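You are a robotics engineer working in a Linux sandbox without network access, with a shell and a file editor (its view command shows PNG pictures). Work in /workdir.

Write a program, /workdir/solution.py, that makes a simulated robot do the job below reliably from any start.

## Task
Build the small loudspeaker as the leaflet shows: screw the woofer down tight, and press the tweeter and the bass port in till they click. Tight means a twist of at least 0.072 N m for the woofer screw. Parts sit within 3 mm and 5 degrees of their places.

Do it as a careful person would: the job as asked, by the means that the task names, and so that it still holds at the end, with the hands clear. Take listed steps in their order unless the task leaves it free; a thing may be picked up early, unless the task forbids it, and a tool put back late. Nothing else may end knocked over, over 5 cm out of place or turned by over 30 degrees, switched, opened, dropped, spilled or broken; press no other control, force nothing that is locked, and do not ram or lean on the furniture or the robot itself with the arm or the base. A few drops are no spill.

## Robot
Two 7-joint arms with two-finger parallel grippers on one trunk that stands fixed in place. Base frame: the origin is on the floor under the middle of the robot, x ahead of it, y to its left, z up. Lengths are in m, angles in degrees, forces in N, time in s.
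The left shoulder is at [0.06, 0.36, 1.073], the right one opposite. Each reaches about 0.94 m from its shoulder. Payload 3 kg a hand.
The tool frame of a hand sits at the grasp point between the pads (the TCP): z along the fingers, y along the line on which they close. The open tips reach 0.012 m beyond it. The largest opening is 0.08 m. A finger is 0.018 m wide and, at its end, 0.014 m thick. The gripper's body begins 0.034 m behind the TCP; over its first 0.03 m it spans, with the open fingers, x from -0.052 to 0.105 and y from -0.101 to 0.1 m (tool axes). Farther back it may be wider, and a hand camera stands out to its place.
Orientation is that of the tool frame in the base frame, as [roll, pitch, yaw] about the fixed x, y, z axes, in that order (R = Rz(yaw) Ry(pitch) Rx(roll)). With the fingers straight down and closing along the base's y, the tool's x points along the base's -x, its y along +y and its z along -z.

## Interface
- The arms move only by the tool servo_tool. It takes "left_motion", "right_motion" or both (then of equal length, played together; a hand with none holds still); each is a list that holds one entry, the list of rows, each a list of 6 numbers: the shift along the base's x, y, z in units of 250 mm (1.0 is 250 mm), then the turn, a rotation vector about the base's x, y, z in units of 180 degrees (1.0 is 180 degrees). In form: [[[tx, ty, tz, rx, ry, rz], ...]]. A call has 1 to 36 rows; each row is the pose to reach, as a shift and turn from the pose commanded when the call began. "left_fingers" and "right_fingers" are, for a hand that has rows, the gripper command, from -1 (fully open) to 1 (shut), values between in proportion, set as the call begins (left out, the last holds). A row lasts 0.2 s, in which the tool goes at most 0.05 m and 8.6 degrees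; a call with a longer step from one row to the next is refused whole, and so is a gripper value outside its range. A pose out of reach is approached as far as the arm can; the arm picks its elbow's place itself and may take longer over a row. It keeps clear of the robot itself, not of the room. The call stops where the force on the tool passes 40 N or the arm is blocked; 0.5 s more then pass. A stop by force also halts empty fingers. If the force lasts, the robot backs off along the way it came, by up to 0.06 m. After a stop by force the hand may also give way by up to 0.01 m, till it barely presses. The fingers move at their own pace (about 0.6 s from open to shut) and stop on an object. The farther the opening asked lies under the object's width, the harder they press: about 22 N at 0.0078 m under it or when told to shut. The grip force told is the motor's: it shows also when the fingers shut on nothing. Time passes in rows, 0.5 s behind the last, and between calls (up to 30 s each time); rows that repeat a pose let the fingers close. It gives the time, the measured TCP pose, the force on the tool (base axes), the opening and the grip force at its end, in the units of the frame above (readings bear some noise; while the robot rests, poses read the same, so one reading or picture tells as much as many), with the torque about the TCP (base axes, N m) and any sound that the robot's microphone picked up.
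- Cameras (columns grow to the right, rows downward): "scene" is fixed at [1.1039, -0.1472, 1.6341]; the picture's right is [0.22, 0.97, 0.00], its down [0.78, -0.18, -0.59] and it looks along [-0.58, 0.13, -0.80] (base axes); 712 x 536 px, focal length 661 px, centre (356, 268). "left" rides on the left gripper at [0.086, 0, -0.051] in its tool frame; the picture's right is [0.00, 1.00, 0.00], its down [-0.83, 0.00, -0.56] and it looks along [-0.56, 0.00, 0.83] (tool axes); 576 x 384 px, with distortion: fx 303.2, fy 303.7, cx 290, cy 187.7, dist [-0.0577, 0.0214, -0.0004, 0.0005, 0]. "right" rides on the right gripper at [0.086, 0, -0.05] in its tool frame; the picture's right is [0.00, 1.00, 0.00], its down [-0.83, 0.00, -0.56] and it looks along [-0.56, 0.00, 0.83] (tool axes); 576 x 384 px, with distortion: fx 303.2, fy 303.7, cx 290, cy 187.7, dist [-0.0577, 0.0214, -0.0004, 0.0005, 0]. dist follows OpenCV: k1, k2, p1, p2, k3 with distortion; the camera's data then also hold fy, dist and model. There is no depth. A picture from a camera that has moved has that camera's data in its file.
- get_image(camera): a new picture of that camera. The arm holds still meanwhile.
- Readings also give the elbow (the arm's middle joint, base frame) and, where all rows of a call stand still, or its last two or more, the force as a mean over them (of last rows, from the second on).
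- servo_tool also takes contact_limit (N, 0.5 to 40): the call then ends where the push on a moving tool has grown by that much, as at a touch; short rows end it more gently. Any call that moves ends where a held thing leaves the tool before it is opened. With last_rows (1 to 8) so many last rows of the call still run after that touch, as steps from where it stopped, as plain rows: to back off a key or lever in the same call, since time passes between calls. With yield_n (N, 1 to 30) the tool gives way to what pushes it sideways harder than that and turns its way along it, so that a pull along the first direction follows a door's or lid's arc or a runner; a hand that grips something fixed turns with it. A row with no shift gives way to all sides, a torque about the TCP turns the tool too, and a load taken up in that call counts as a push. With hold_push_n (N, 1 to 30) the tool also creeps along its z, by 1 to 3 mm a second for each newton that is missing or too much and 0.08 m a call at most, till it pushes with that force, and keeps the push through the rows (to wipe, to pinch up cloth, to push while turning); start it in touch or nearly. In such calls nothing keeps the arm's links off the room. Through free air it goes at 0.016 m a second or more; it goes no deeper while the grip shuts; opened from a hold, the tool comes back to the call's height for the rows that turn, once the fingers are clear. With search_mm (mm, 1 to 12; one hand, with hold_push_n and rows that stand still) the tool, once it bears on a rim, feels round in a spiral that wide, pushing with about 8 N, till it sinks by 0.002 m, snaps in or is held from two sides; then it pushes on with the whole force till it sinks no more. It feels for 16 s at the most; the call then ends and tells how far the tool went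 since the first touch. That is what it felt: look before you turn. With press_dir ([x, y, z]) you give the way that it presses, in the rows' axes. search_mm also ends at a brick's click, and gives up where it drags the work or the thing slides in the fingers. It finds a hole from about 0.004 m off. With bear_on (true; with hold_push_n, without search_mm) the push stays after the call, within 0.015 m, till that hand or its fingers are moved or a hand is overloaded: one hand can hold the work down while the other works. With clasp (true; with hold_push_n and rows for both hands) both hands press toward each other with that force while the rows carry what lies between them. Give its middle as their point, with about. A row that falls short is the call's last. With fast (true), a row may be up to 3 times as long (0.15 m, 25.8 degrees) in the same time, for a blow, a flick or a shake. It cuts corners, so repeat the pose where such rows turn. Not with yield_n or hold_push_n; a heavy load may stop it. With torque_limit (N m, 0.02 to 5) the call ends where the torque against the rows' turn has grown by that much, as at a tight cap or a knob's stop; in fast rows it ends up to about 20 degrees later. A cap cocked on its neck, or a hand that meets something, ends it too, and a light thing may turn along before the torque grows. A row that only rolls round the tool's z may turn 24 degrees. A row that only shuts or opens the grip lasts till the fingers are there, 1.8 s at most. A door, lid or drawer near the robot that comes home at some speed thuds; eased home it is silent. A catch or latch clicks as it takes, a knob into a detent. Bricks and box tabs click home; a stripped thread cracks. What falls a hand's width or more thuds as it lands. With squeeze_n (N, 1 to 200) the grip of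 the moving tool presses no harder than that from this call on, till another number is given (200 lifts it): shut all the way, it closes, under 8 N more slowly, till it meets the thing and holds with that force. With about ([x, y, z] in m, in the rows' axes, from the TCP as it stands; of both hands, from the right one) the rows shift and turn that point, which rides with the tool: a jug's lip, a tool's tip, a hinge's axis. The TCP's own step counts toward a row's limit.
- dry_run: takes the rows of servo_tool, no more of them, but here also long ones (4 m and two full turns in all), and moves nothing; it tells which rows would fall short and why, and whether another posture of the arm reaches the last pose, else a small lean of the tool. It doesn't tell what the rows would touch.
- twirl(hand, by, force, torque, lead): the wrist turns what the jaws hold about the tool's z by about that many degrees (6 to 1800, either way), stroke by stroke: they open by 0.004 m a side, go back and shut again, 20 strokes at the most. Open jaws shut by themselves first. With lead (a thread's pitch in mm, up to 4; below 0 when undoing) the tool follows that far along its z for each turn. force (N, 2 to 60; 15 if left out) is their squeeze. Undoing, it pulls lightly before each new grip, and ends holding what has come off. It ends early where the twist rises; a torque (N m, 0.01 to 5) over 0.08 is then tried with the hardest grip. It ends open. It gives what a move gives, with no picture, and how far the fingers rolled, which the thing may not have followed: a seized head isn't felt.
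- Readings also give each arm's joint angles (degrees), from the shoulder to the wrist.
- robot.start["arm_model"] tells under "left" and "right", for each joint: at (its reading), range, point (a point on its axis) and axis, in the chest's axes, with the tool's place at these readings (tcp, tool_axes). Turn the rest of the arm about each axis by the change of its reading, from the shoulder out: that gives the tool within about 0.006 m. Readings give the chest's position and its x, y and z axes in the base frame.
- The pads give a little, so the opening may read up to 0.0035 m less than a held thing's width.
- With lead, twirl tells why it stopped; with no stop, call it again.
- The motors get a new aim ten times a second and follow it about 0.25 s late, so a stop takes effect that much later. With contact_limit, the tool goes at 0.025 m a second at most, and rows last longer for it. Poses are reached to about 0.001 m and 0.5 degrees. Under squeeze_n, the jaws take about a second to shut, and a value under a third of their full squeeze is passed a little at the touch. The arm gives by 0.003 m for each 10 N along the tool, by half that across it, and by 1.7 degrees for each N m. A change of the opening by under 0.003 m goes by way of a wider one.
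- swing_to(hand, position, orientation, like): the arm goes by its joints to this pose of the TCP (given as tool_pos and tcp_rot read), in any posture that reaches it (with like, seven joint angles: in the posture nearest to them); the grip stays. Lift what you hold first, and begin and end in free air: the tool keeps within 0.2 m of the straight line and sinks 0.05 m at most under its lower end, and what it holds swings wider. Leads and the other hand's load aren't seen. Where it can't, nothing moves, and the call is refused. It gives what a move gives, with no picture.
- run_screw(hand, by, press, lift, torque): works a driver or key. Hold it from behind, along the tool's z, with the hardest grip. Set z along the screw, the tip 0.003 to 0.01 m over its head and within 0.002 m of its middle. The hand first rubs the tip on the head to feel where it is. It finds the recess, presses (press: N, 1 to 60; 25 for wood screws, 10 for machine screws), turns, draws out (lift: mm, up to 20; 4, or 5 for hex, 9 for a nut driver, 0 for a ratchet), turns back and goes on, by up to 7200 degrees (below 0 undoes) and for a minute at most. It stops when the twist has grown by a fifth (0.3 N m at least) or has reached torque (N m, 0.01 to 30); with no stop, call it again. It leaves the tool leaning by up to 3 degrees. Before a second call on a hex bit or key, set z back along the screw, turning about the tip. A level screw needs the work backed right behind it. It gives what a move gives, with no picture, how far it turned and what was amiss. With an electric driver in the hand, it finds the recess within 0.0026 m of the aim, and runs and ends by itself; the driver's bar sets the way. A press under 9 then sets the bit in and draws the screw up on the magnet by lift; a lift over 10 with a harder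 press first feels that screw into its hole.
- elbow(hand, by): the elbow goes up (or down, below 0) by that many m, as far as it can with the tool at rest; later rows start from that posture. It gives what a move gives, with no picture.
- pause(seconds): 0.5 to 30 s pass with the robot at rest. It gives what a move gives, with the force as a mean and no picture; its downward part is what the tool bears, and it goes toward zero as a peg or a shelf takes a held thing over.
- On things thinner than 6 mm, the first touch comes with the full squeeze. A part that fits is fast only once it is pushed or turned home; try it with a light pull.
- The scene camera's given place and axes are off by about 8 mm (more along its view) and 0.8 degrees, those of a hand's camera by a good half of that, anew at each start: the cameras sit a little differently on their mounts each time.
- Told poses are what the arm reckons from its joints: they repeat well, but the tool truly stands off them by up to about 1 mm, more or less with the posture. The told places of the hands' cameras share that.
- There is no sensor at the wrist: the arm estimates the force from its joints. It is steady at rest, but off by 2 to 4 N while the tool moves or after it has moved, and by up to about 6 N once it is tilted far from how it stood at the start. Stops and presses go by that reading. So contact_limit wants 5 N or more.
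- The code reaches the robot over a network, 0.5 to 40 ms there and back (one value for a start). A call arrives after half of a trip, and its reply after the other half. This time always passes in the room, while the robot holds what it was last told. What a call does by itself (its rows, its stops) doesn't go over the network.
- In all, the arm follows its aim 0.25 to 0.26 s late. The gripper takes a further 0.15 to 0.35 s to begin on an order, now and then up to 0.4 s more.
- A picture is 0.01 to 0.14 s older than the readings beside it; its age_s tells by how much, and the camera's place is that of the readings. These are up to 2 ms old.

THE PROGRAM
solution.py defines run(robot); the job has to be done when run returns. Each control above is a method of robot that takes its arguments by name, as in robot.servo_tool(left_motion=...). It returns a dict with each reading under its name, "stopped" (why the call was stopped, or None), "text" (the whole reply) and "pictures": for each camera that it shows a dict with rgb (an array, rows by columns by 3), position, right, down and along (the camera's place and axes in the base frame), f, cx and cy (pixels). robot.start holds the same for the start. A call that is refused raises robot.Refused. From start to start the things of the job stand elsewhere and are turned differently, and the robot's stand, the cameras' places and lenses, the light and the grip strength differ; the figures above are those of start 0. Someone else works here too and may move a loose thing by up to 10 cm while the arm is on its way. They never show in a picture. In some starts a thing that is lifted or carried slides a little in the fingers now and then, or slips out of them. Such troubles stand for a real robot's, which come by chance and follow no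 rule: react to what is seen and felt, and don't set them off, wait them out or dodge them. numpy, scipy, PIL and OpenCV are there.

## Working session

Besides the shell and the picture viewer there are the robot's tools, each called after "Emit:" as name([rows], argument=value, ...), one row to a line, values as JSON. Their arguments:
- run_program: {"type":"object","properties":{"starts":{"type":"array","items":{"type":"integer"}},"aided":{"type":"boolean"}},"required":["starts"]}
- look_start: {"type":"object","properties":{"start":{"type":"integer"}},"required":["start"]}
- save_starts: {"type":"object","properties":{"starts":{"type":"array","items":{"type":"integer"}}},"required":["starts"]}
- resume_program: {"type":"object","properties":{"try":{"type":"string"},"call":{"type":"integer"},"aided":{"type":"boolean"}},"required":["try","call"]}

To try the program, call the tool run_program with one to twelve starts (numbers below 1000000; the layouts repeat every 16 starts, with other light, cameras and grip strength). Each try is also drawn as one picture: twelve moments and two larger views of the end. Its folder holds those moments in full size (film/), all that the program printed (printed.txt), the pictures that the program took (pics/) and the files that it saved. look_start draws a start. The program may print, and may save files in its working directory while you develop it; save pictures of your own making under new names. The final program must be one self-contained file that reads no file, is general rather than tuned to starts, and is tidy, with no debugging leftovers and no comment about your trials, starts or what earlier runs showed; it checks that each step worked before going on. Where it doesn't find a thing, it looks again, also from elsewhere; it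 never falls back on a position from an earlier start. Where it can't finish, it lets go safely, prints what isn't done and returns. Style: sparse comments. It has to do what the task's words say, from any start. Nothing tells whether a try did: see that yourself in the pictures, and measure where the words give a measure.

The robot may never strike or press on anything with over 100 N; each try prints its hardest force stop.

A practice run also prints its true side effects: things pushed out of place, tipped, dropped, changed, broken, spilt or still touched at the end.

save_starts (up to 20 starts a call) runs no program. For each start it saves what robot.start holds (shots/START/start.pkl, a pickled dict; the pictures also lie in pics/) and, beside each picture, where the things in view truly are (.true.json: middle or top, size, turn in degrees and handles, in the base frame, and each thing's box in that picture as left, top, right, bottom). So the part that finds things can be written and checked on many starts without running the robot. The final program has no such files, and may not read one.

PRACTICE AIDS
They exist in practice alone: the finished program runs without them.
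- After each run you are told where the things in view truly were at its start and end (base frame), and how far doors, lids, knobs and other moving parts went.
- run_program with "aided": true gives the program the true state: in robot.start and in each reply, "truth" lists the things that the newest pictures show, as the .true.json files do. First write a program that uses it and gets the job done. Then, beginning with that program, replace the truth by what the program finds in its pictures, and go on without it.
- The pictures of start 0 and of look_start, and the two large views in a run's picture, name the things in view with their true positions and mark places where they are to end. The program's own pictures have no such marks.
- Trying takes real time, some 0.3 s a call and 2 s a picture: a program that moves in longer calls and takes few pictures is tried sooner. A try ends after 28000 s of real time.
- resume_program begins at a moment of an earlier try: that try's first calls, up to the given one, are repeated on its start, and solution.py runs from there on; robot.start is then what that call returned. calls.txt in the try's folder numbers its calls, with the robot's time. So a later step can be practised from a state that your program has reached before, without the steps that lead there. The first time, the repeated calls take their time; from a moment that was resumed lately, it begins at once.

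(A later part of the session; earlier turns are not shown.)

```bash
cd /workdir && sed -n 1,420p src/f_job.py
```

```text
# ---------------------------------------------------------------- moving and looking round

PARKED = {'left': [0.50, 0.31, 1.29, 0, 0, 0], 'right': [0.48, -0.38, 1.20, 0, 0, 0]}
# Where a camera stands beside the cabinet, and the hand's yaw and pitch there.
LOOKOUTS = ((-0.14, 0.11, 15, 15), (0.02, 0.17, 90, 20), (0.14, 0.13, 150, 35), (0.20, 0.02, 180, 42))


class Looker:
    def __init__(self, robot):
        self.robot = robot
        self.readings = dict(robot.start)
        self.arms = [Arm(robot, side, self.readings) for side in ('right', 'left')]
        self.bench = Bench()
        self.calibrated = False
        self.tried = set()
        self.failures = 0

    def held(self):
        return [arm.held.kind for arm in self.arms if arm.held]

    def travel(self, arm, goal, opening=None):
        for other in self.arms:
            if other is not arm:
                self.park(other)
        self.go(arm, goal, opening)

    def go(self, arm, goal, opening=None):
        balls = arm.balls() if opening is None else np.vstack([arm.balls(), hand_balls(opening)])
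        things = self.bench.obstacles() + [self.bench.table]
        try:
            corners = route(arm, arm.unwound(goal), balls, things)
        except NoWay:
            arm.move(np.r_[arm.pose[:2], max(arm.pose[2], 1.2), arm.pose[3:]])
            arm.straighten()
            corners = route(arm, arm.unwound(goal), balls, things)
        if corners[0][2] > arm.pose[2] + MM:
            arm.move(corners[0], step=0.02)
        arm.move(*corners[1:], step=0.025 if arm.held else 0.04, opening=opening)

    def park(self, arm):
        if length(arm.pose[:3] - PARKED[arm.side][:3]) > 0.02:
            self.go(arm, np.array(PARKED[arm.side], float))
            arm.straighten()

    def view_among(self, arms, poses, costs, watch=None):
        """A view from the best of the poses that can be got to; none if there is no such pose."""
        balls = np.vstack([arm.balls() for arm in arms]) + [0, 0, 0, 0.01]
        for arm, pose in choose(arms, poses, costs, balls, self.bench.obstacles(), self.bench.table, watch, 0 * UP, 3):
            with suppress(NoWay):
                self.travel(arm, pose)
                return [arm.view(masked=True)]
        return []

    def view_about(self, arm, target, distance, yaw, pitch):
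        changes = grid(range(-30, 31, 10), range(-10, 11, 5), (0, 0.04, 0.08))
        poses = shifted(viewing(target, distance, yaw + changes[:, 0], pitch + changes[:, 1]), UP * changes[:, 2:])
        return self.view_among([arm], poses, length(changes / [15, 10, 0.03]))

    def close_views(self, point, pitch=5):
        """Two views of a point from close by and from different sides."""
        arms, views = [arm for arm in self.arms if not arm.held], []
        distances, yaws, pitches = grid((0.125, 0.15, 0.18), range(0, 360, 20), range(-25, 36, 10)).T
        poses = viewing(point, distances, yaws, pitches)
        costs = (distances - 0.125) / 0.02 + ((pitches - pitch) / 20) ** 2
        for _ in range(2):
            views += self.view_among(arms, poses, costs, point + UP * 0.01)
            if views:
                arms = [arm for arm in arms if arm.mount is views[0].mount]
                costs = costs + 6 * np.maximum(0, np.cos(np.radians(yaws - arms[0].pose[3])) + 0.5)
        if views:
            self.bench.align(views)
        return views

    def survey(self):
        """Views of the whole table; after each failure they are taken from other places."""
        wider, aside = ((1, 0), (1.3, 0.04), (0.75, -0.05))[self.failures % 3]
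        views = self.view_about(self.arms[0], [0.46, aside - 0.02, 1.22], 0, 0, 20)
        if not self.bench.things:
            self.bench.things.append(self.bench.find_cabinet(views))
        middle = self.bench.one('cabinet').p * [1, 1, 0]
        for arm in self.arms:
            for x, y, yaw, pitch in LOOKOUTS:
                eye = middle + [x * min(wider, 1.1), y * arm.sign * wider, 1.14]
                views += self.view_about(arm, eye, 0, -arm.sign * yaw, pitch)
        return views

    def calibrate(self, views):
        """Finds how each camera sits on its hand; adds the views taken for that."""
        own = {arm: [view for view in views if view.mount is arm.mount] for arm in self.arms}
        for arm in self.arms:
            fit_mount(arm.mount, self.bench.one('cabinet'), own[arm], [], 12)
        self.bench.map_large(views, self.held())
        cabinet = self.bench.one('cabinet')
        for arm in self.arms[::-1]:
            for yaw, pitch in ((170, 25), (90, -5), (0, 25), (-40, 0)):
                own[arm] += self.view_about(arm, cabinet.world([0, 0, 0.1]), 0.17, -arm.sign * yaw, pitch)
            for reach in (6, 2):
                fit_mount(arm.mount, cabinet, own[arm], self.bench.others(cabinet), reach)
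        self.calibrated = True
        return sum(own.values(), [])

    def look_round(self):
        bench, views = self.bench, self.survey()
        if not self.calibrated:
            views = self.calibrate(views)
        bench.map_large(views, self.held())
        bench.map_parts(views, self.held(), 0.4 + 0.15 * max(0, self.failures - 1))
        for seat in SEATS:
            if seat in self.tried - bench.filled and bench.lacking(seat.kind, self.held()):
                bench.check_seat(seat, self.close_views(bench.one('cabinet').world(seat.at(seat.mouth - seat.foot[2]))))
        while bench.doubts:
            share, doubt = bench.doubts[0]
            if bench.lacking(doubt.kind, self.held()):
                close = self.close_views(centre(doubt))
                if close:
                    bench.confirm(doubt, close)
                elif share > LIKELY:
                    bench.things.append(doubt)
            bench.doubts.pop(0)


# ---------------------------------------------------------------- handling

class Handler(Looker):
    def __init__(self, robot):
        super().__init__(robot)
        self.homes = {}

    def ways_to_take(self, thing, things=None, count=1):
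        grip = grip_for(thing)
        things = self.bench.obstacles(thing) if things is None else [other for other in things if other is not thing]
        poses, costs = grasps(thing)
        costs = costs + min(self.failures, 2) * (1 + np.cos(np.radians(poses[:, 3] + 137 * self.failures)))
        return choose(self.arms, poses, costs, hand_balls(grip.opening * MM), things, self.bench.table,
                      thing.world(np.array(grip.point) * MM) + UP * 0.01 * (not thing.upright), count=count)

    def ways_to_drag(self, goal):
        cabinet, ways = self.bench.one('cabinet'), []
        things = self.bench.obstacles(cabinet)
        for arm, pose in self.ways_to_take(cabinet, count=20):
            end = arm.unwound(placings(cabinet.within(pose[:3], axes(pose)), pose, goal.p, [goal.yaw])[0])
            way = between(pose, end)
            if abs(end[3] - pose[3]) < 90 and np.isfinite(arm.strain(way, things)).all() \
                    and clearance(posed(hand_balls(0.03), way), things).min() > 2 * SAFE:
                ways.append((arm, pose))
                if len(ways) > 2:
                    break
        return ways

    def approach(self, thing, ways):
        for arm, pose in ways:
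            with suppress(NoWay):
                self.travel(arm, shifted(pose, HOVER), grip_for(thing).opening * MM)
                return arm, pose
        raise NoWay('no way to take the %s' % thing.kind)

    def take(self, thing, drag_to=None):
        grip = grip_for(thing)
        point = np.array(grip.point) * MM
        for _ in range(3):
            ways = self.ways_to_drag(drag_to) if drag_to else self.ways_to_take(thing, count=6)
            arm, pose = self.approach(thing, ways)
            before = thing.world(point)
            self.bench.locate([arm.view()], thing)
            shift = thing.world(point) - before
            if length(shift) < 3.5 * MM:
                break
        else:
            raise Trouble('the %s does not keep still' % thing.kind)
        goal = pose[:3] + shift
        if arm.feel(goal + UP * 6 * MM - arm.pose[:3], 4 * MM, 9):
            arm.feel(goal - arm.pose[:3], 4 * MM, 9)
        if arm.pose[2] - goal[2] > 1.8 * MM:
            raise Trouble('something is in the way at the %s' % thing.kind)
        arm.fingers(0)
        if not max(grip.width - 4.5, 1) < arm.opening / MM < grip.width + 2:
            arm.fingers(grip.opening * MM)
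            raise Trouble('the fingers missed the %s' % thing.kind)
        arm.held = thing.within(*arm.frame)
        arm.held.p[1] -= arm.held.world(point)[1]
        arm.pinch = arm.held.world(point)
        if not drag_to:
            self.bench.things.remove(thing)
            arm.see_gripped(arm.view(), self.bench.others())
        return arm

    def release(self, arm):
        thing, arm.held = arm.load, None
        arm.fingers(min(0.08, arm.opening + 0.011))
        arm.rise(0.03, 0.01)
        return thing

    def choose_release(self, arm, poses, costs):
        """The best of some poses in which the fingers have room to open, if any."""
        balls = hand_balls(min(0.08, arm.opening + 0.011)) - [0, 0, 0, 2.5 * MM]
        table = replace(self.bench.table, p=self.bench.table.p - UP * 2.5 * MM)
        return [pose for _, pose in choose([arm], poses, costs, balls, self.bench.obstacles(), table)]

    def way_to_place(self, arm, base, spots, yaws, lifts=(0,)):
        """Which spot of a base suits the held thing, at which of the yaws, and how far above it the hand must let go."""
        for lift, (number, spot) in itertools.product(lifts, enumerate(spots)):
            poses = placings(arm.held, arm.pose, base.world(spot) + UP * lift, np.add(yaws, base.yaw))
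            for pose in self.choose_release(arm, poses, np.zeros(len(poses))):
                return number, arm.held.carried(pose[:3], axes(pose)).yaw - base.yaw, lift
        raise NoWay('no way to place the %s' % arm.held.kind)

    def aim(self, arm, base, spot, yaw):
        """Holds a thing upright over a spot of a base, looking at both from close by."""
        for looks in range(4):
            pose = arm.unwound(placings(arm.held, arm.pose, base.world(spot) + UP * 0.014, [base.yaw + yaw])[0])
            off = max(length(pose[:3] - arm.pose[:3]) / (4 * MM), length(turn_between(arm.frame[1], axes(pose))) / 4)
            if looks and off < 1 + looks // 3:
                return arm.move(pose)
            if looks < 3:
                self.travel(arm, pose)
                view = arm.view()
                self.bench.locate([view], base, arm.load)
                arm.see_held(view, self.bench.others())
        raise Trouble('could not line up the %s' % arm.held.kind)

    def insert(self, arm, base, mouth, yaw, depth):
        """Lowers the foot of the held thing that deep into a hole of a base."""
        around = [(0, 0), (1.3, 0), (-1.3, 0), (0, 1.3), (0, -1.3)]
        for offsets in (around, [(0, 0), *SQUARE * 1.2, (2.5, 0), (-2.5, 0)]):
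            self.aim(arm, base, mouth, yaw)
            rim = base.world(mouth)
            for x, y in offsets:
                arm.sink(rim + turn(arm.pose[3]) @ [x * MM, y * MM, 2 * MM])
                if arm.feel(UP * (rim[2] - min(depth, 6 * MM) - arm.load.p[2])):
                    if depth > 7 * MM:
                        arm.feel(UP * (rim[2] - depth - arm.load.p[2]), 3 * MM)
                    if arm.load.p[2] < rim[2] - depth + 8 * MM:
                        return
                arm.rise(rim[2] + 0.011 - arm.load.p[2])
        raise Trouble('the %s did not go in' % arm.held.kind)

    def free_spots(self, thing, things, keep_free=None):
        """Places on the table for a thing, nearest first, out of the way of other things and of some balls."""
        reach = range(-450, 451, 15)
        moves = grid(reach, reach, (0, -90, 90) if thing.kind == 'block' else (0,))
        for x, y, angle in moves[np.argsort(length(moves), kind='stable')]:
            goal = Thing(thing.kind, thing.p + [x * MM, y * MM, 0], turn(angle) @ thing.R)
            if self.bench.room(goal.p[None]) > 0.035:
                outline = goal.outline()
                if clearance(outline, things) > 0.015 and self.bench.room(outline[::4]) > 0.015 \
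                        and (keep_free is None or clearance(keep_free, [goal]) > 0.015):
                    yield goal

    def handy_spot(self, thing, things, keep_free=None):
        """The nearest free place from which a thing can be taken again."""
        spots = itertools.islice(self.free_spots(thing, things, keep_free), 40)
        return next((spot for spot in spots if self.ways_to_take(spot, things)), None)

    def set_down(self, arm, goal, yaws=range(0, 360, 15)):
        """Sets the held thing on the table, as upright as the hand can."""
        poses = placings(arm.held, arm.pose, goal.p, np.add(yaws, goal.yaw))
        if arm.held.kind in PARTS:
            poses = np.vstack([poses, grid((0,), (0,), (0,), range(0, 360, 15), range(-40, 51, 5), (0,))])
        points = arm.held.surface() @ axes(poses).transpose(0, 2, 1)
        low, high = points.min(1), points.max(1)
        poses[:, :3] = goal.p - np.c_[(low + high)[:, :2] / 2, low[:, 2]]
        tilts = np.degrees(np.arccos(np.clip(axes(poses)[:, 2] @ arm.held.R[:, 2], -1, 1)))
        for pose in self.choose_release(arm, poses, tilts):
            self.travel(arm, shifted(pose, UP * 0.015))
            arm.feel(-UP * 0.0155, 2 * MM)
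            thing = self.release(arm)
            self.bench.things.append(Thing(thing.kind, np.r_[thing.p[:2], TABLE], turn(thing.yaw)))
            return self.bench.locate([arm.view()], self.bench.things[-1])
        raise NoWay('no way to set the %s down' % arm.held.kind)

    def drag_cabinet(self, goal):
        cabinet = self.bench.one('cabinet')
        arm = self.take(cabinet, goal)
        try:
            arm.move(arm.unwound(placings(arm.held, arm.pose, goal.p, [goal.yaw])[0]), step=4 * MM)
        finally:
            seen = self.release(arm) if arm.held else goal
            cabinet.p, cabinet.R = np.r_[seen.p[:2], TABLE], turn(seen.yaw)
        self.bench.locate([arm.view()], cabinet)

    def room_plans(self, target):
        """Ways to get at a thing, best first: where the cabinet goes, what else must go and what must stay free."""
        cabinet = self.bench.one('cabinet')
        loose = [thing for thing in self.bench.things if thing.kind in ('port', 'tweeter', 'block')
                 and thing is not target and thing.upright and self.ways_to_take(thing)]
        fixed = self.bench.obstacles(cabinet, target, *loose)
        poses, costs = grasps(target)
        hands = posed(hand_balls(grip_for(target).opening * MM)[::4], poses)
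        usable = np.flatnonzero((clearance(hands, fixed) > SAFE + 3 * MM) & (clearance(hands, [self.bench.table]) > MM))
        usable = usable[::len(usable) // 400 + 1]
        if not len(usable):
            return []
        hands, costs = hands[usable], costs[usable]
        in_way = np.array([clearance(hands, [thing]) < SAFE + 3 * MM for thing in loose], bool).reshape(-1, len(hands))
        plans = []
        reach = range(-90, 91, 15)
        for move in np.zeros((1, 3)) if self.bench.fast else grid(reach, reach, (0, -12, 12, -24, 24)):
            steps = [Thing('cabinet', cabinet.p + [x * MM, y * MM, 0], turn(angle) @ cabinet.R)
                     for x, y, angle in np.outer(np.linspace(0.2, 1, 6), move)]
            swept = np.vstack([step.outline() for step in steps])
            hit, cost = in_way, np.where(in_way.any(0), costs, np.inf)
            if move.any():
                if clearance(swept, fixed + [target]) < 0.01 or self.bench.room(steps[-1].outline()[::4]) < 0.003:
                    continue
                hit = in_way | np.array([clearance(swept, [thing]) < 0.012 for thing in loose], bool)[:, None]
                cost = costs + 2 + length(move * [1, 1, 3]) / 40
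            cost = cost + np.array([3 if thing.kind == 'block' else 1.5 for thing in loose]) @ hit
            cost[clearance(hands, steps[-1:]) < SAFE + 6 * MM] = np.inf
            for i in np.argsort(cost)[:1 if move.any() else 30:3]:
                if np.isfinite(cost[i]):
                    movers = [thing for thing, gone in zip(loose, hit[:, i]) if gone]
                    plans.append((cost[i], steps[-1] if move.any() else cabinet, movers, np.vstack([hands[i], swept])))
        return sorted(plans, key=lambda plan: plan[0])

    def make_room(self, target):
        """Moves what keeps the hands from a thing; tells whether there was a way to."""
        cabinet = self.bench.one('cabinet')
        for _, place, movers, keep_free in self.room_plans(target)[:40]:
            things, goals = self.bench.obstacles(cabinet, *movers) + [place], []
            for thing in movers:
                goals.append(self.handy_spot(thing, things + [cabinet], keep_free))
                if goals[-1] is None:
                    break
                things.append(goals[-1])
            else:
                if self.ways_to_take(target, things) and (movers if place is cabinet else self.ways_to_drag(place)):
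                    for thing, goal in zip(movers, goals):
                        self.homes.setdefault(thing.kind, replace(thing))
                        self.set_down(self.take(thing), goal, (0, 180) if thing.kind == 'block' else range(0, 360, 15))
                    if place is not cabinet:
                        self.homes.setdefault('cabinet', replace(cabinet))
                        self.drag_cabinet(place)
                    return True
        return False


# ---------------------------------------------------------------- the job

class Job(Handler):
    def __init__(self, robot):
        super().__init__(robot)
        self.mapped = self.checked = False
        self.checks = 0
        self.notes = []

    def fetch(self, kind):
        """The arm that holds a thing of a kind, which it takes if need be."""
        for arm in self.arms:
            if arm.held and arm.held.kind == kind:
                return arm
        self.empty_hands()
        for _ in range(2):
            things = self.bench.all(kind) or [self.bench.one(kind)]
            efforts = [effort(ways[0][1][None])[0] if ways else np.inf for ways in map(self.ways_to_take, things)]
            if min(efforts) < np.inf:
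                thing = things[np.argmin(efforts)]
                if kind == 'driver' and thing.upright:
                    self.homes[kind] = replace(thing)
                return self.take(thing)
            if not any(map(self.make_room, things)):
                break
        raise NoWay('no room to take the %s' % kind)

    def empty_hands(self):
        for arm in self.arms:
            if arm.held and arm.held.kind == 'driver':
                self.stow_driver()
            elif arm.held:
                here = Thing(arm.held.kind, np.r_[arm.load.p[:2], TABLE])
                things = self.bench.obstacles()
                goal = self.handy_spot(here, things) or next(self.free_spots(here, things), None)
                if goal is None:
                    raise NoWay('no free place for the %s' % here.kind)
                self.set_down(arm, goal)

    def fit(self, seats):
        """Sets a part into one of the seats."""
        bench, kind = self.bench, seats[0].kind
        arm, cabinet = self.fetch(kind), bench.one('cabinet')
        seats = sorted(seats, key=lambda seat: length(cabinet.world(seat.at()) - arm.pose[:3]))
        yaws = range(0, 360, {'woofer': 90, 'screw': 8}.get(kind, 15))
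        lifts = np.arange(2, 8.5) if kind == 'screw' else np.arange(0, 20, 2)
        try:
            number, yaw, lift = self.way_to_place(arm, cabinet, [seat.at(seat.proud) for seat in seats], yaws, lifts * MM)
        except NoWay:
            self.empty_hands()
            raise
        seat = seats[number]
        self.tried.add(seat)
        self.insert(arm, cabinet, seat.at(seat.mouth - seat.foot[2]), yaw, seat.depth - (lift or -MM))
        held, width, clicks = arm.held, arm.opening, arm.clicks
        self.release(arm)
        view = arm.view()
        bench.locate([view], cabinet)
        bench.check_seat(seat, [view])
        if seat not in bench.filled:
            if kind == 'screw':
                arm.fingers(0)
                arm.held = held if abs(arm.opening - width) < 2.5 * MM else None
            raise Trouble('the %s is not in its place' % kind)

    def press_home(self, seat):
        cabinet = self.bench.one('cabinet')
        self.empty_hands()
        top = seat.at(SOLIDS[seat.kind][-1].surface()[:, 2].max() / MM)
        poses = np.array([[*cabinet.world(top + UP * 0.015), cabinet.yaw + yaw, 0, 0] for yaw in (-90, 90)])
        arms = sorted(self.arms, key=lambda arm: length(arm.pose[:3] - poses[0, :3]))
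        ways = [way for arm in arms for way in choose([arm], poses, np.zeros(2), hand_balls(0.022),
                                                      self.bench.obstacles(seat), self.bench.table)]
        if not ways:
            raise NoWay('no way to press the %s' % seat.kind)
        arm, pose = ways[0]
        self.travel(arm, shifted(pose, UP * 0.017), 0.022)
        self.bench.locate([arm.view()], cabinet)
        clicks = arm.clicks
        arm.feel(cabinet.world(top + UP * 0.017) - arm.pose[:3], 3 * MM)
        for _ in range(12):
            if arm.clicks > clicks or arm.read('wrist_force')[2] > 28 \
```

```bash
cd /workdir && sed -n 420,800p src/f_job.py; cat dev/harness.py dev/fake.py
```

```text
            if arm.clicks > clicks or arm.read('wrist_force')[2] > 28 \
                    or arm.servo(np.linspace(arm.pose, shifted(arm.pose, -UP * 1.5 * MM), 4)[1:]):
                break
        arm.rise(0.03)
        if arm.clicks == clicks:
            self.bench.filled.discard(seat)
            raise Trouble('the %s did not click' % seat.kind)
        self.bench.fast.add(seat)

    def run_down(self, arm, head):
        """Leans the driver on a screw, which starts it, and follows till it stalls; tells whether it did."""
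        arm.sink(head + UP * 2 * MM)
        arm.feel(-UP * 10 * MM, limit=6)
        top, stops, loaded = arm.pose[2], [], False
        for _ in range(12):
            feed = np.outer(np.arange(1, 31), -UP) * (0.09 if loaded else 0.11) * MM
            loaded = not arm.servo([shifted(arm.pose, by) for by in feed], contact_limit=10 if loaded else 16)
            sunk = head[2] - arm.load.p[2]
            if sunk > 0.013:
                break
            if not loaded:
                deep = top - arm.pose[2] > 3.2 * MM or sunk > 5.7 * MM
                stops.append((sunk, deep))
                if deep and len(stops) > 1 and stops[-2][1] and sunk - stops[-2][0] < 0.7 * MM:
                    return True
                if len(stops) > 3 and sunk - stops[-4][0] < 0.7 * MM:
                    break
        return False

    def drive(self, seat):
        arm = self.fetch('driver')
        if arm.held.R[2, 2] > -0.96:
            return self.stow_driver()
        cabinet, head = self.bench.one('cabinet'), seat.at(seat.proud + 20)
        yaw = self.way_to_place(arm, cabinet, [head], range(0, 360, 15))[1]
        for _ in range(2):
            self.aim(arm, cabinet, head, yaw)
            stalled = self.run_down(arm, cabinet.world(head))
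            arm.rise(0.028)
            if stalled:
                self.bench.fast.add(seat)
                self.checked = False
                return
        self.bench.filled.discard(seat)
        raise Trouble('the driver did not take the screw')

    def stow_driver(self):
        arm, stand = self.fetch('driver'), self.bench.one('stand')
        home = self.homes.get('driver', stand).yaw - stand.yaw
        for turns in ((0,), (-20, -10, 10, 20), range(0, 360, 15)):
            with suppress(NoWay):
                yaw = self.way_to_place(arm, stand, [HOLSTER], np.add(turns, home))[1]
                break
        else:
            raise NoWay('no way to put the driver back')
        self.insert(arm, stand, UP * 0.07, yaw, 0.07 - HOLSTER[2])
        driver = Thing('driver', stand.world(HOLSTER), turn(self.release(arm).yaw))
        self.bench.things.append(driver)
        self.bench.locate([arm.view()], driver)

    def check_screws(self):
        """Looks at the heads from the side; one that stands proud is to be driven again."""
        bench = self.bench
        views = self.close_views(bench.one('cabinet').world([0, 0, 0.107]), pitch=-15)
        proud = set()
        for seat in SCREWS:
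            share, screw = bench.in_seat(seat, views)
            if share > LIKELY and screw.p[2] - bench.rider(seat).p[2] > 1.2 * MM:
                proud.add(seat)
        self.checks += 1
        if self.checks < 3:
            bench.fast -= proud
        elif proud:
            self.notes.append('a screw still looks proud of the woofer')
        self.checked = True

    def astray(self, kind):
        home = self.homes.get(kind)
        return home and (kind in self.held() or any(
            length(thing.p - home.p) > 0.03 or abs((thing.yaw - home.yaw + 90) % 180 - 90) > 15
            for thing in self.bench.all(kind)))

    def put_back(self, kind):
        home = self.homes[kind]
        if self.failures > 2:
            self.notes.append('the %s is not back in its place' % self.homes.pop(kind).kind)
        elif kind == 'cabinet':
            self.empty_hands()
            self.drag_cabinet(home)
        else:
            things = self.bench.obstacles(*self.bench.all(kind))
            spots = [replace(home, p=home.p + move * MM) for move in grid((0, -8, 8, -16, 16), (0, -8, 8, -16, 16), (0,))]
            spots.sort(key=lambda spot: length(spot.p - home.p) - 5 * clearance(spot.outline(), things, 0.008))
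            if clearance(spots[0].outline(), things) < 3 * MM:
                raise NoWay('the place of the %s is taken' % kind)
            self.set_down(self.fetch(kind), spots[0], (0, 180))

    def steps(self):
        """What is left to do, in order: (words, action) pairs."""
        filled, fast = self.bench.filled, self.bench.fast
        empty = [seat for seat in SCREWS if seat not in filled]
        loose = [seat for seat in SCREWS if seat not in fast]
        stowed = any(driver.upright for driver in self.bench.all('driver'))
        steps = [
            (WOOFER not in filled, 'set the woofer in', lambda: self.fit([WOOFER])),
            (empty, 'put the screws in', lambda: self.fit(empty)),
            (not fast and self.astray('cabinet'), 'put the cabinet back', lambda: self.put_back('cabinet')),
            (loose, 'drive the screws', lambda: self.drive(loose[0])),
            (not stowed, 'put the driver back', self.stow_driver),
            (not self.checked, 'check the screws', self.check_screws),
            (TWEETER not in filled, 'set the tweeter in', lambda: self.fit([TWEETER])),
            (TWEETER not in fast, 'press the tweeter home', lambda: self.press_home(TWEETER)),
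            (PORT not in filled, 'set the bass port in', lambda: self.fit([PORT])),
            (PORT not in fast, 'press the bass port home', lambda: self.press_home(PORT)),
            (self.astray('block'), 'put the screw block back', lambda: self.put_back('block')),
        ]
        return [(words, action) for due, words, action in steps if due]

    def attempt(self, action, *arguments):
        try:
            action(*arguments)
            return True
        except (Trouble, self.robot.Refused, ValueError, IndexError) as trouble:
            print('Setback: %s.' % trouble)
            return False

    def advance(self):
        if not self.mapped:
            self.look_round()
            self.mapped = True
        if self.failures > 2:
            self.empty_hands()
        for _, action in self.steps()[:1]:
            action()

    def let_go(self, arm):
        if arm.held:
            arm.feel(UP * (TABLE - arm.load.bounds()[0][2]), 0.01)
            self.release(arm)

    def build(self):
        for _ in range(60):
            if not self.steps() or self.failures > 6:
                break
            self.mapped = self.attempt(self.advance)
            self.failures = 0 if self.mapped else self.failures + 1
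        self.attempt(self.empty_hands)
        for arm in self.arms:
            self.attempt(self.let_go, arm)
        for arm in sorted(self.arms, key=lambda arm: arm.pose[2]):
            self.attempt(self.park, arm)
        undone = [words for words, _ in self.steps()] + self.notes
        print('Not done: %s.' % '; '.join(undone) if undone else 'The loudspeaker is built.')


def run(robot):
    Job(robot).build()


import pickle, sys, traceback, copy
np.set_printoptions(precision=1, suppress=True, linewidth=200)
KIND={'loudspeaker cabinet':'cabinet','woofer':'woofer','tweeter':'tweeter','bass port':'port','woofer screw':'screw','yellow screwdriver block':'stand','woofer screw block':'block','electric cross screwdriver':'driver'}
MID={'cabinet':.05,'woofer':.023,'tweeter':.0125,'port':.0325,'screw':.01,'stand':.035,'block':.012,'driver':.153}
class Recorder:
    def __init__(s,robot): s._r=robot; s.start=robot.start; s.Refused=robot.Refused; s.n=0; s.k=0; s.job=None; s.truth=[]
    def __getattr__(s,name):
        f=getattr(s._r,name)
        def call(**kw):
            o=f(**kw); s.k+=1; s.truth=o.get('truth') or s.truth
            fr=sys._getframe(1); names=[]
            while fr and fr.f_code.co_name not in('run','advance'): names.append(fr.f_code.co_name); fr=fr.f_back
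            tag='<'.join(n for n in names if n not in('servo','view','build','<lambda>','wrapped','attempt','go','view_among'))
            extra=[x[:150] for x in o['text'].split('\n') if x.startswith(('heard','stopped','row','left hand','right hand')) or 'short' in x]
            extra=['touch' if 'as much as was asked' in x else x for x in extra]
            side=kw.get('hand') or ('left' if 'left_motion' in kw else 'right')
            if name=='get_image':
                s.n+=1; j=s.job
                pickle.dump({'pic':o['pictures'][kw['camera']],'side':kw['camera'],'tag':tag,'call':s.k,'last':{k:v for k,v in {**j.readings,**o}.items() if k not in('pictures','arm_model')},'state':state(j)},open('p%03d.pkl'%s.n,'wb'))
                LOG.write('%d pic %d %s %s\n'%(s.k,s.n,kw['camera'],tag))
            else: LOG.write('%d t%s %s %s %s %s w%s F%s q%s %s\n'%(s.k,o['t'],side[0],tag,o[side+'_tool_pos'],o[side+'_tcp_rot'],o[side+'_grip_width'],o[side+'_wrist_force'],[round(x) for x in o[side+'_joint angles']],extra or ''))
            if set(extra)-{'touch','heard: snap'}: print('  call',s.k,tag[:30],[x[:90] for x in extra])
            LOG.flush()
            return o
        return call
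def flat(t): return t and (t.kind,t.p.copy(),t.R.copy())
def state(j):
    b=j.bench; ix=lambda S:sorted(SEATS.index(x) for x in S)
    return dict(things=[flat(t) for t in b.things],filled=ix(b.filled),fast=ix(b.fast),tried=ix(j.tried),corners=b.corners,floor=b.floor,held=[flat(a.held) for a in j.arms],pinch=[a.pinch for a in j.arms],
        mounts=[a.mount.copy() for a in j.arms],homes={k:flat(t) for k,t in j.homes.items()},flags={k:getattr(j,k) for k in('calibrated','failures','mapped','checked','checks')})
def restore(j,d):
    b=j.bench; T=lambda t:t and Thing(*t); b.things=[T(t) for t in d['things']]; b.corners,b.floor=d['corners'],d['floor']
    b.filled,b.fast,j.tried=({SEATS[i] for i in d[k]} for k in('filled','fast','tried')); j.homes={k:T(t) for k,t in d['homes'].items()}
    for a,h,p,m in zip(j.arms,d['held'],d['pinch'],d['mounts']): a.held,a.pinch=T(h),p; a.mount[:]=m
    for k,v in d['flags'].items(): setattr(j,k,v)
def err(t):
    c=[x for x in REC.truth if KIND.get(x['name'])==t.kind]
    if not c: return '%s at %s tilt %.0f'%(t.kind,t.p*1000,t.tilt)
    m=t.world([0,0,MID[t.kind]]); x=min(c,key=lambda x:length(np.array(x['centre'])-m)); per={'woofer':90,'driver':180}.get(t.kind,180)
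    return '%s err %s yaw %.1f tilt %.1f/%s'%(t.kind,(m-x['centre'])*1000,(t.yaw-x['yaw']+per/2)%per-per/2,t.tilt,x.get('tilt',0))
def note(*a): LOG.write('   # '+' '.join(map(str,a))+'\n'); LOG.flush()
def spy(owner,name,after):
    f=getattr(owner,name) if owner else globals()[name]
    def wrapped(*a,**k):
        try: r=f(*a,**k)
        except Exception as e: note(name,'raised',repr(e),'last share %.2f'%SH[0]); raise
        after(r,*a); return r
    if owner: setattr(owner,name,wrapped)
    else: globals()[name]=wrapped
SH=[0]
def keep(r,*a): SH[0]=r[0]
def setup(robot):
    global LOG,REC
    LOG=open('log.txt','w'); REC=Recorder(robot); job=REC.job=Job(REC)
    spy(None,'refine',keep); spy(None,'track',keep)
    spy(Bench,'locate',lambda r,b,v,t,*h:note('locate %.2f'%SH[0],err(t)))
    spy(Arm,'see_gripped',lambda r,a,*x:note('gripped %.2f'%SH[0],err(a.load),'hand',a.pose[3:]))
    spy(Arm,'see_held',lambda r,a,*x:note('held %.2f'%SH[0],err(a.load)))
    spy(Bench,'in_seat',lambda r,b,s,v:note('in_seat %.2f'%r[0],err(r[1]),'off',(r[1].p-b.rider(s).p)*1000,'%.1f'%r[1].within(b.rider(s).p,b.rider(s).R).yaw))
    spy(Bench,'map_parts',lambda r,b,*a:note('map',[(t.kind,(t.p[:2]*1000).round().tolist()) for t in b.things],'doubts',[(round(s,2),t.kind,(t.p*1000).round().tolist(),round(t.tilt)) for s,t in b.doubts]))
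    spy(Bench,'search_part',lambda r,b,k,v,*a:note('search',k,len(v),[(round(s,2),(t.p*1000).round().tolist(),round(t.tilt)) for s,t in r[:6]]))
    spy(Handler,'way_to_place',lambda r,*a:note('place',r))
    spy(Job,'run_down',lambda r,j,a,h:note('run_down',r,'sunk %.1f'%((h[2]-a.load.p[2])*1000)))
    def attempt(self,action,*a):
        try: action(*a); return True
        except (Trouble,robot.Refused,ValueError,IndexError) as e:
            print('Setback:',repr(e),'call',REC.k,'pic',REC.n,[f.name for f in traceback.extract_tb(e.__traceback__) if f.name not in('wrapped','<lambda>')][2:]); note('SETBACK',repr(e),traceback.format_exc() if not isinstance(e,Trouble) else '')
            if globals().get('STOP_AFTER') is not None and self.failures>=STOP_AFTER: self.failures=99
            return False
    Job.attempt=attempt
    return job
def run(robot):
    job=setup(robot); job.build(); print('calls',REC.k,'t',job.readings['t'])

# kinematic stand-in for the robot: checks planning only
import sys,traceback; sys.path.insert(0,'/workdir/dev')
from tw import *
S=load_src(); Rot=S.Rotation
class V:
    def __init__(s,m): s.mount=m
S.Arm.view=lambda s,masked=False:V(s.mount)
S.Arm.see_gripped=S.Arm.see_held=S.Bench.locate=S.Bench.align=S.fit_mount=lambda *a:None
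S.Bench.find_cabinet=lambda s,v:[t for t in W if t.kind=='cabinet'][0]
def map_large(s,v,h):
    if len(s.things)<2:
        s.things=[t for t in W if t.kind!='table']; s.corners=np.array([[.338,-.159+SH.get(N%16,0)],[1.06,.45]])
        s.floor=S.cv2.convexHull(np.float32(np.vstack([t.outline()[:,:2] for t in s.others()])))[:,0]
S.Bench.map_large=map_large; S.Bench.map_parts=lambda *a:None
S.Bench.check_seat=lambda s,seat,v:s.filled.add(seat)
S.Bench.in_seat=lambda s,seat,v:(0,s.rider(seat))
S.Job.run_down=lambda *a:True
def world2(n):
    W=world(S,n)
    for t in W:
        if t.kind=='wall': t.p[1]=max(t.p[1],0.51)
        if t.kind=='hand driver': t.p=t.p-t.R[:,0]*0.054+S.UP*.0155; t.R=t.R@S.turn(0,90)
    return W
class Fake:
    class Refused(Exception): pass
    def __init__(s,n):
        s.start=pickle.load(open(f'/workdir/shots/{n}/start.pkl','rb')); s.n=0; s.worst={}; s.q6=99
    def arm(s,side): return s.job.arms[side=='left']
    def swing_to(s,hand,**k):
        arm=s.arm(hand); q=np.radians([0,-10,0,110,0,80,0]); q,ok=arm.chain.solve(arm.pose[None],q,arm.pose); return {hand+'_joint angles':np.degrees(q[0])}
    def servo_tool(s,**kw):
        s.n+=1; side='left' if 'left_motion' in kw else 'right'; arm=s.arm(side)
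        p0=arm.pose; q=arm.joints; last=p0; out={'stopped':None,'text':'snap' if sys._getframe(2).f_code.co_name=='press_home' else ''}
        for row in np.array(kw[side+'_motion'][0]):
            R=Rot.from_rotvec(row[3:]*np.pi).as_matrix()@S.axes(p0); pose=arm.unwound(np.r_[p0[:3]+row[:3]*.25,Rot.from_matrix(R@S.DOWN).as_euler('ZYX',degrees=True)])
            assert np.linalg.norm(pose[:3]-last[:3])<=0.05 and np.degrees(Rot.from_matrix(R@S.axes(last).T).magnitude())<=8.6
            if np.abs(pose-last).max()>1e-6:
                qq,ok=arm.chain.solve(pose[None],q,last); q=qq[0]
                if not ok[0]: s.worst[sys._getframe(3).f_code.co_name]=(side,pose.round(2).tolist())
            last=pose
        out[side+'_tool_pos']=last[:3]; out[side+'_tcp_rot']=Rot.from_matrix(S.axes(last)).as_euler('xyz',degrees=True); out[side+'_joint angles']=np.degrees(q)
        if side+'_fingers' in kw:
            w=(1-kw[side+'_fingers'])*0.04
            if w==0:
                f=sys._getframe(3); w=f.f_locals['grip'].width/1000; print(side[0]+':'+f.f_locals['thing'].kind,last[3:].round().astype(int).tolist(),end=' ')
            out[side+'_grip_width']=w; out[side+'_grasp_force']=20
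        return out
def attempt(self,action,*a):
    try: action(*a); return True
    except S.Trouble as e: print('TROUBLE',e,[f.name for f in traceback.extract_tb(e.__traceback__)][2:]); self.failures+=2; return False
S.Job.attempt=attempt
if __name__=='__main__':
  for N in map(int,sys.argv[1:]) if len(sys.argv)>1 else range(16):
    W=world2(N); r=Fake(N); r.job=S.Job(r); t0=time.time()
    print('==',N,end=' ')
    r.job.build()
    print('   calls',r.n,'time',round(time.time()-t0),r.worst,flush=True)
```

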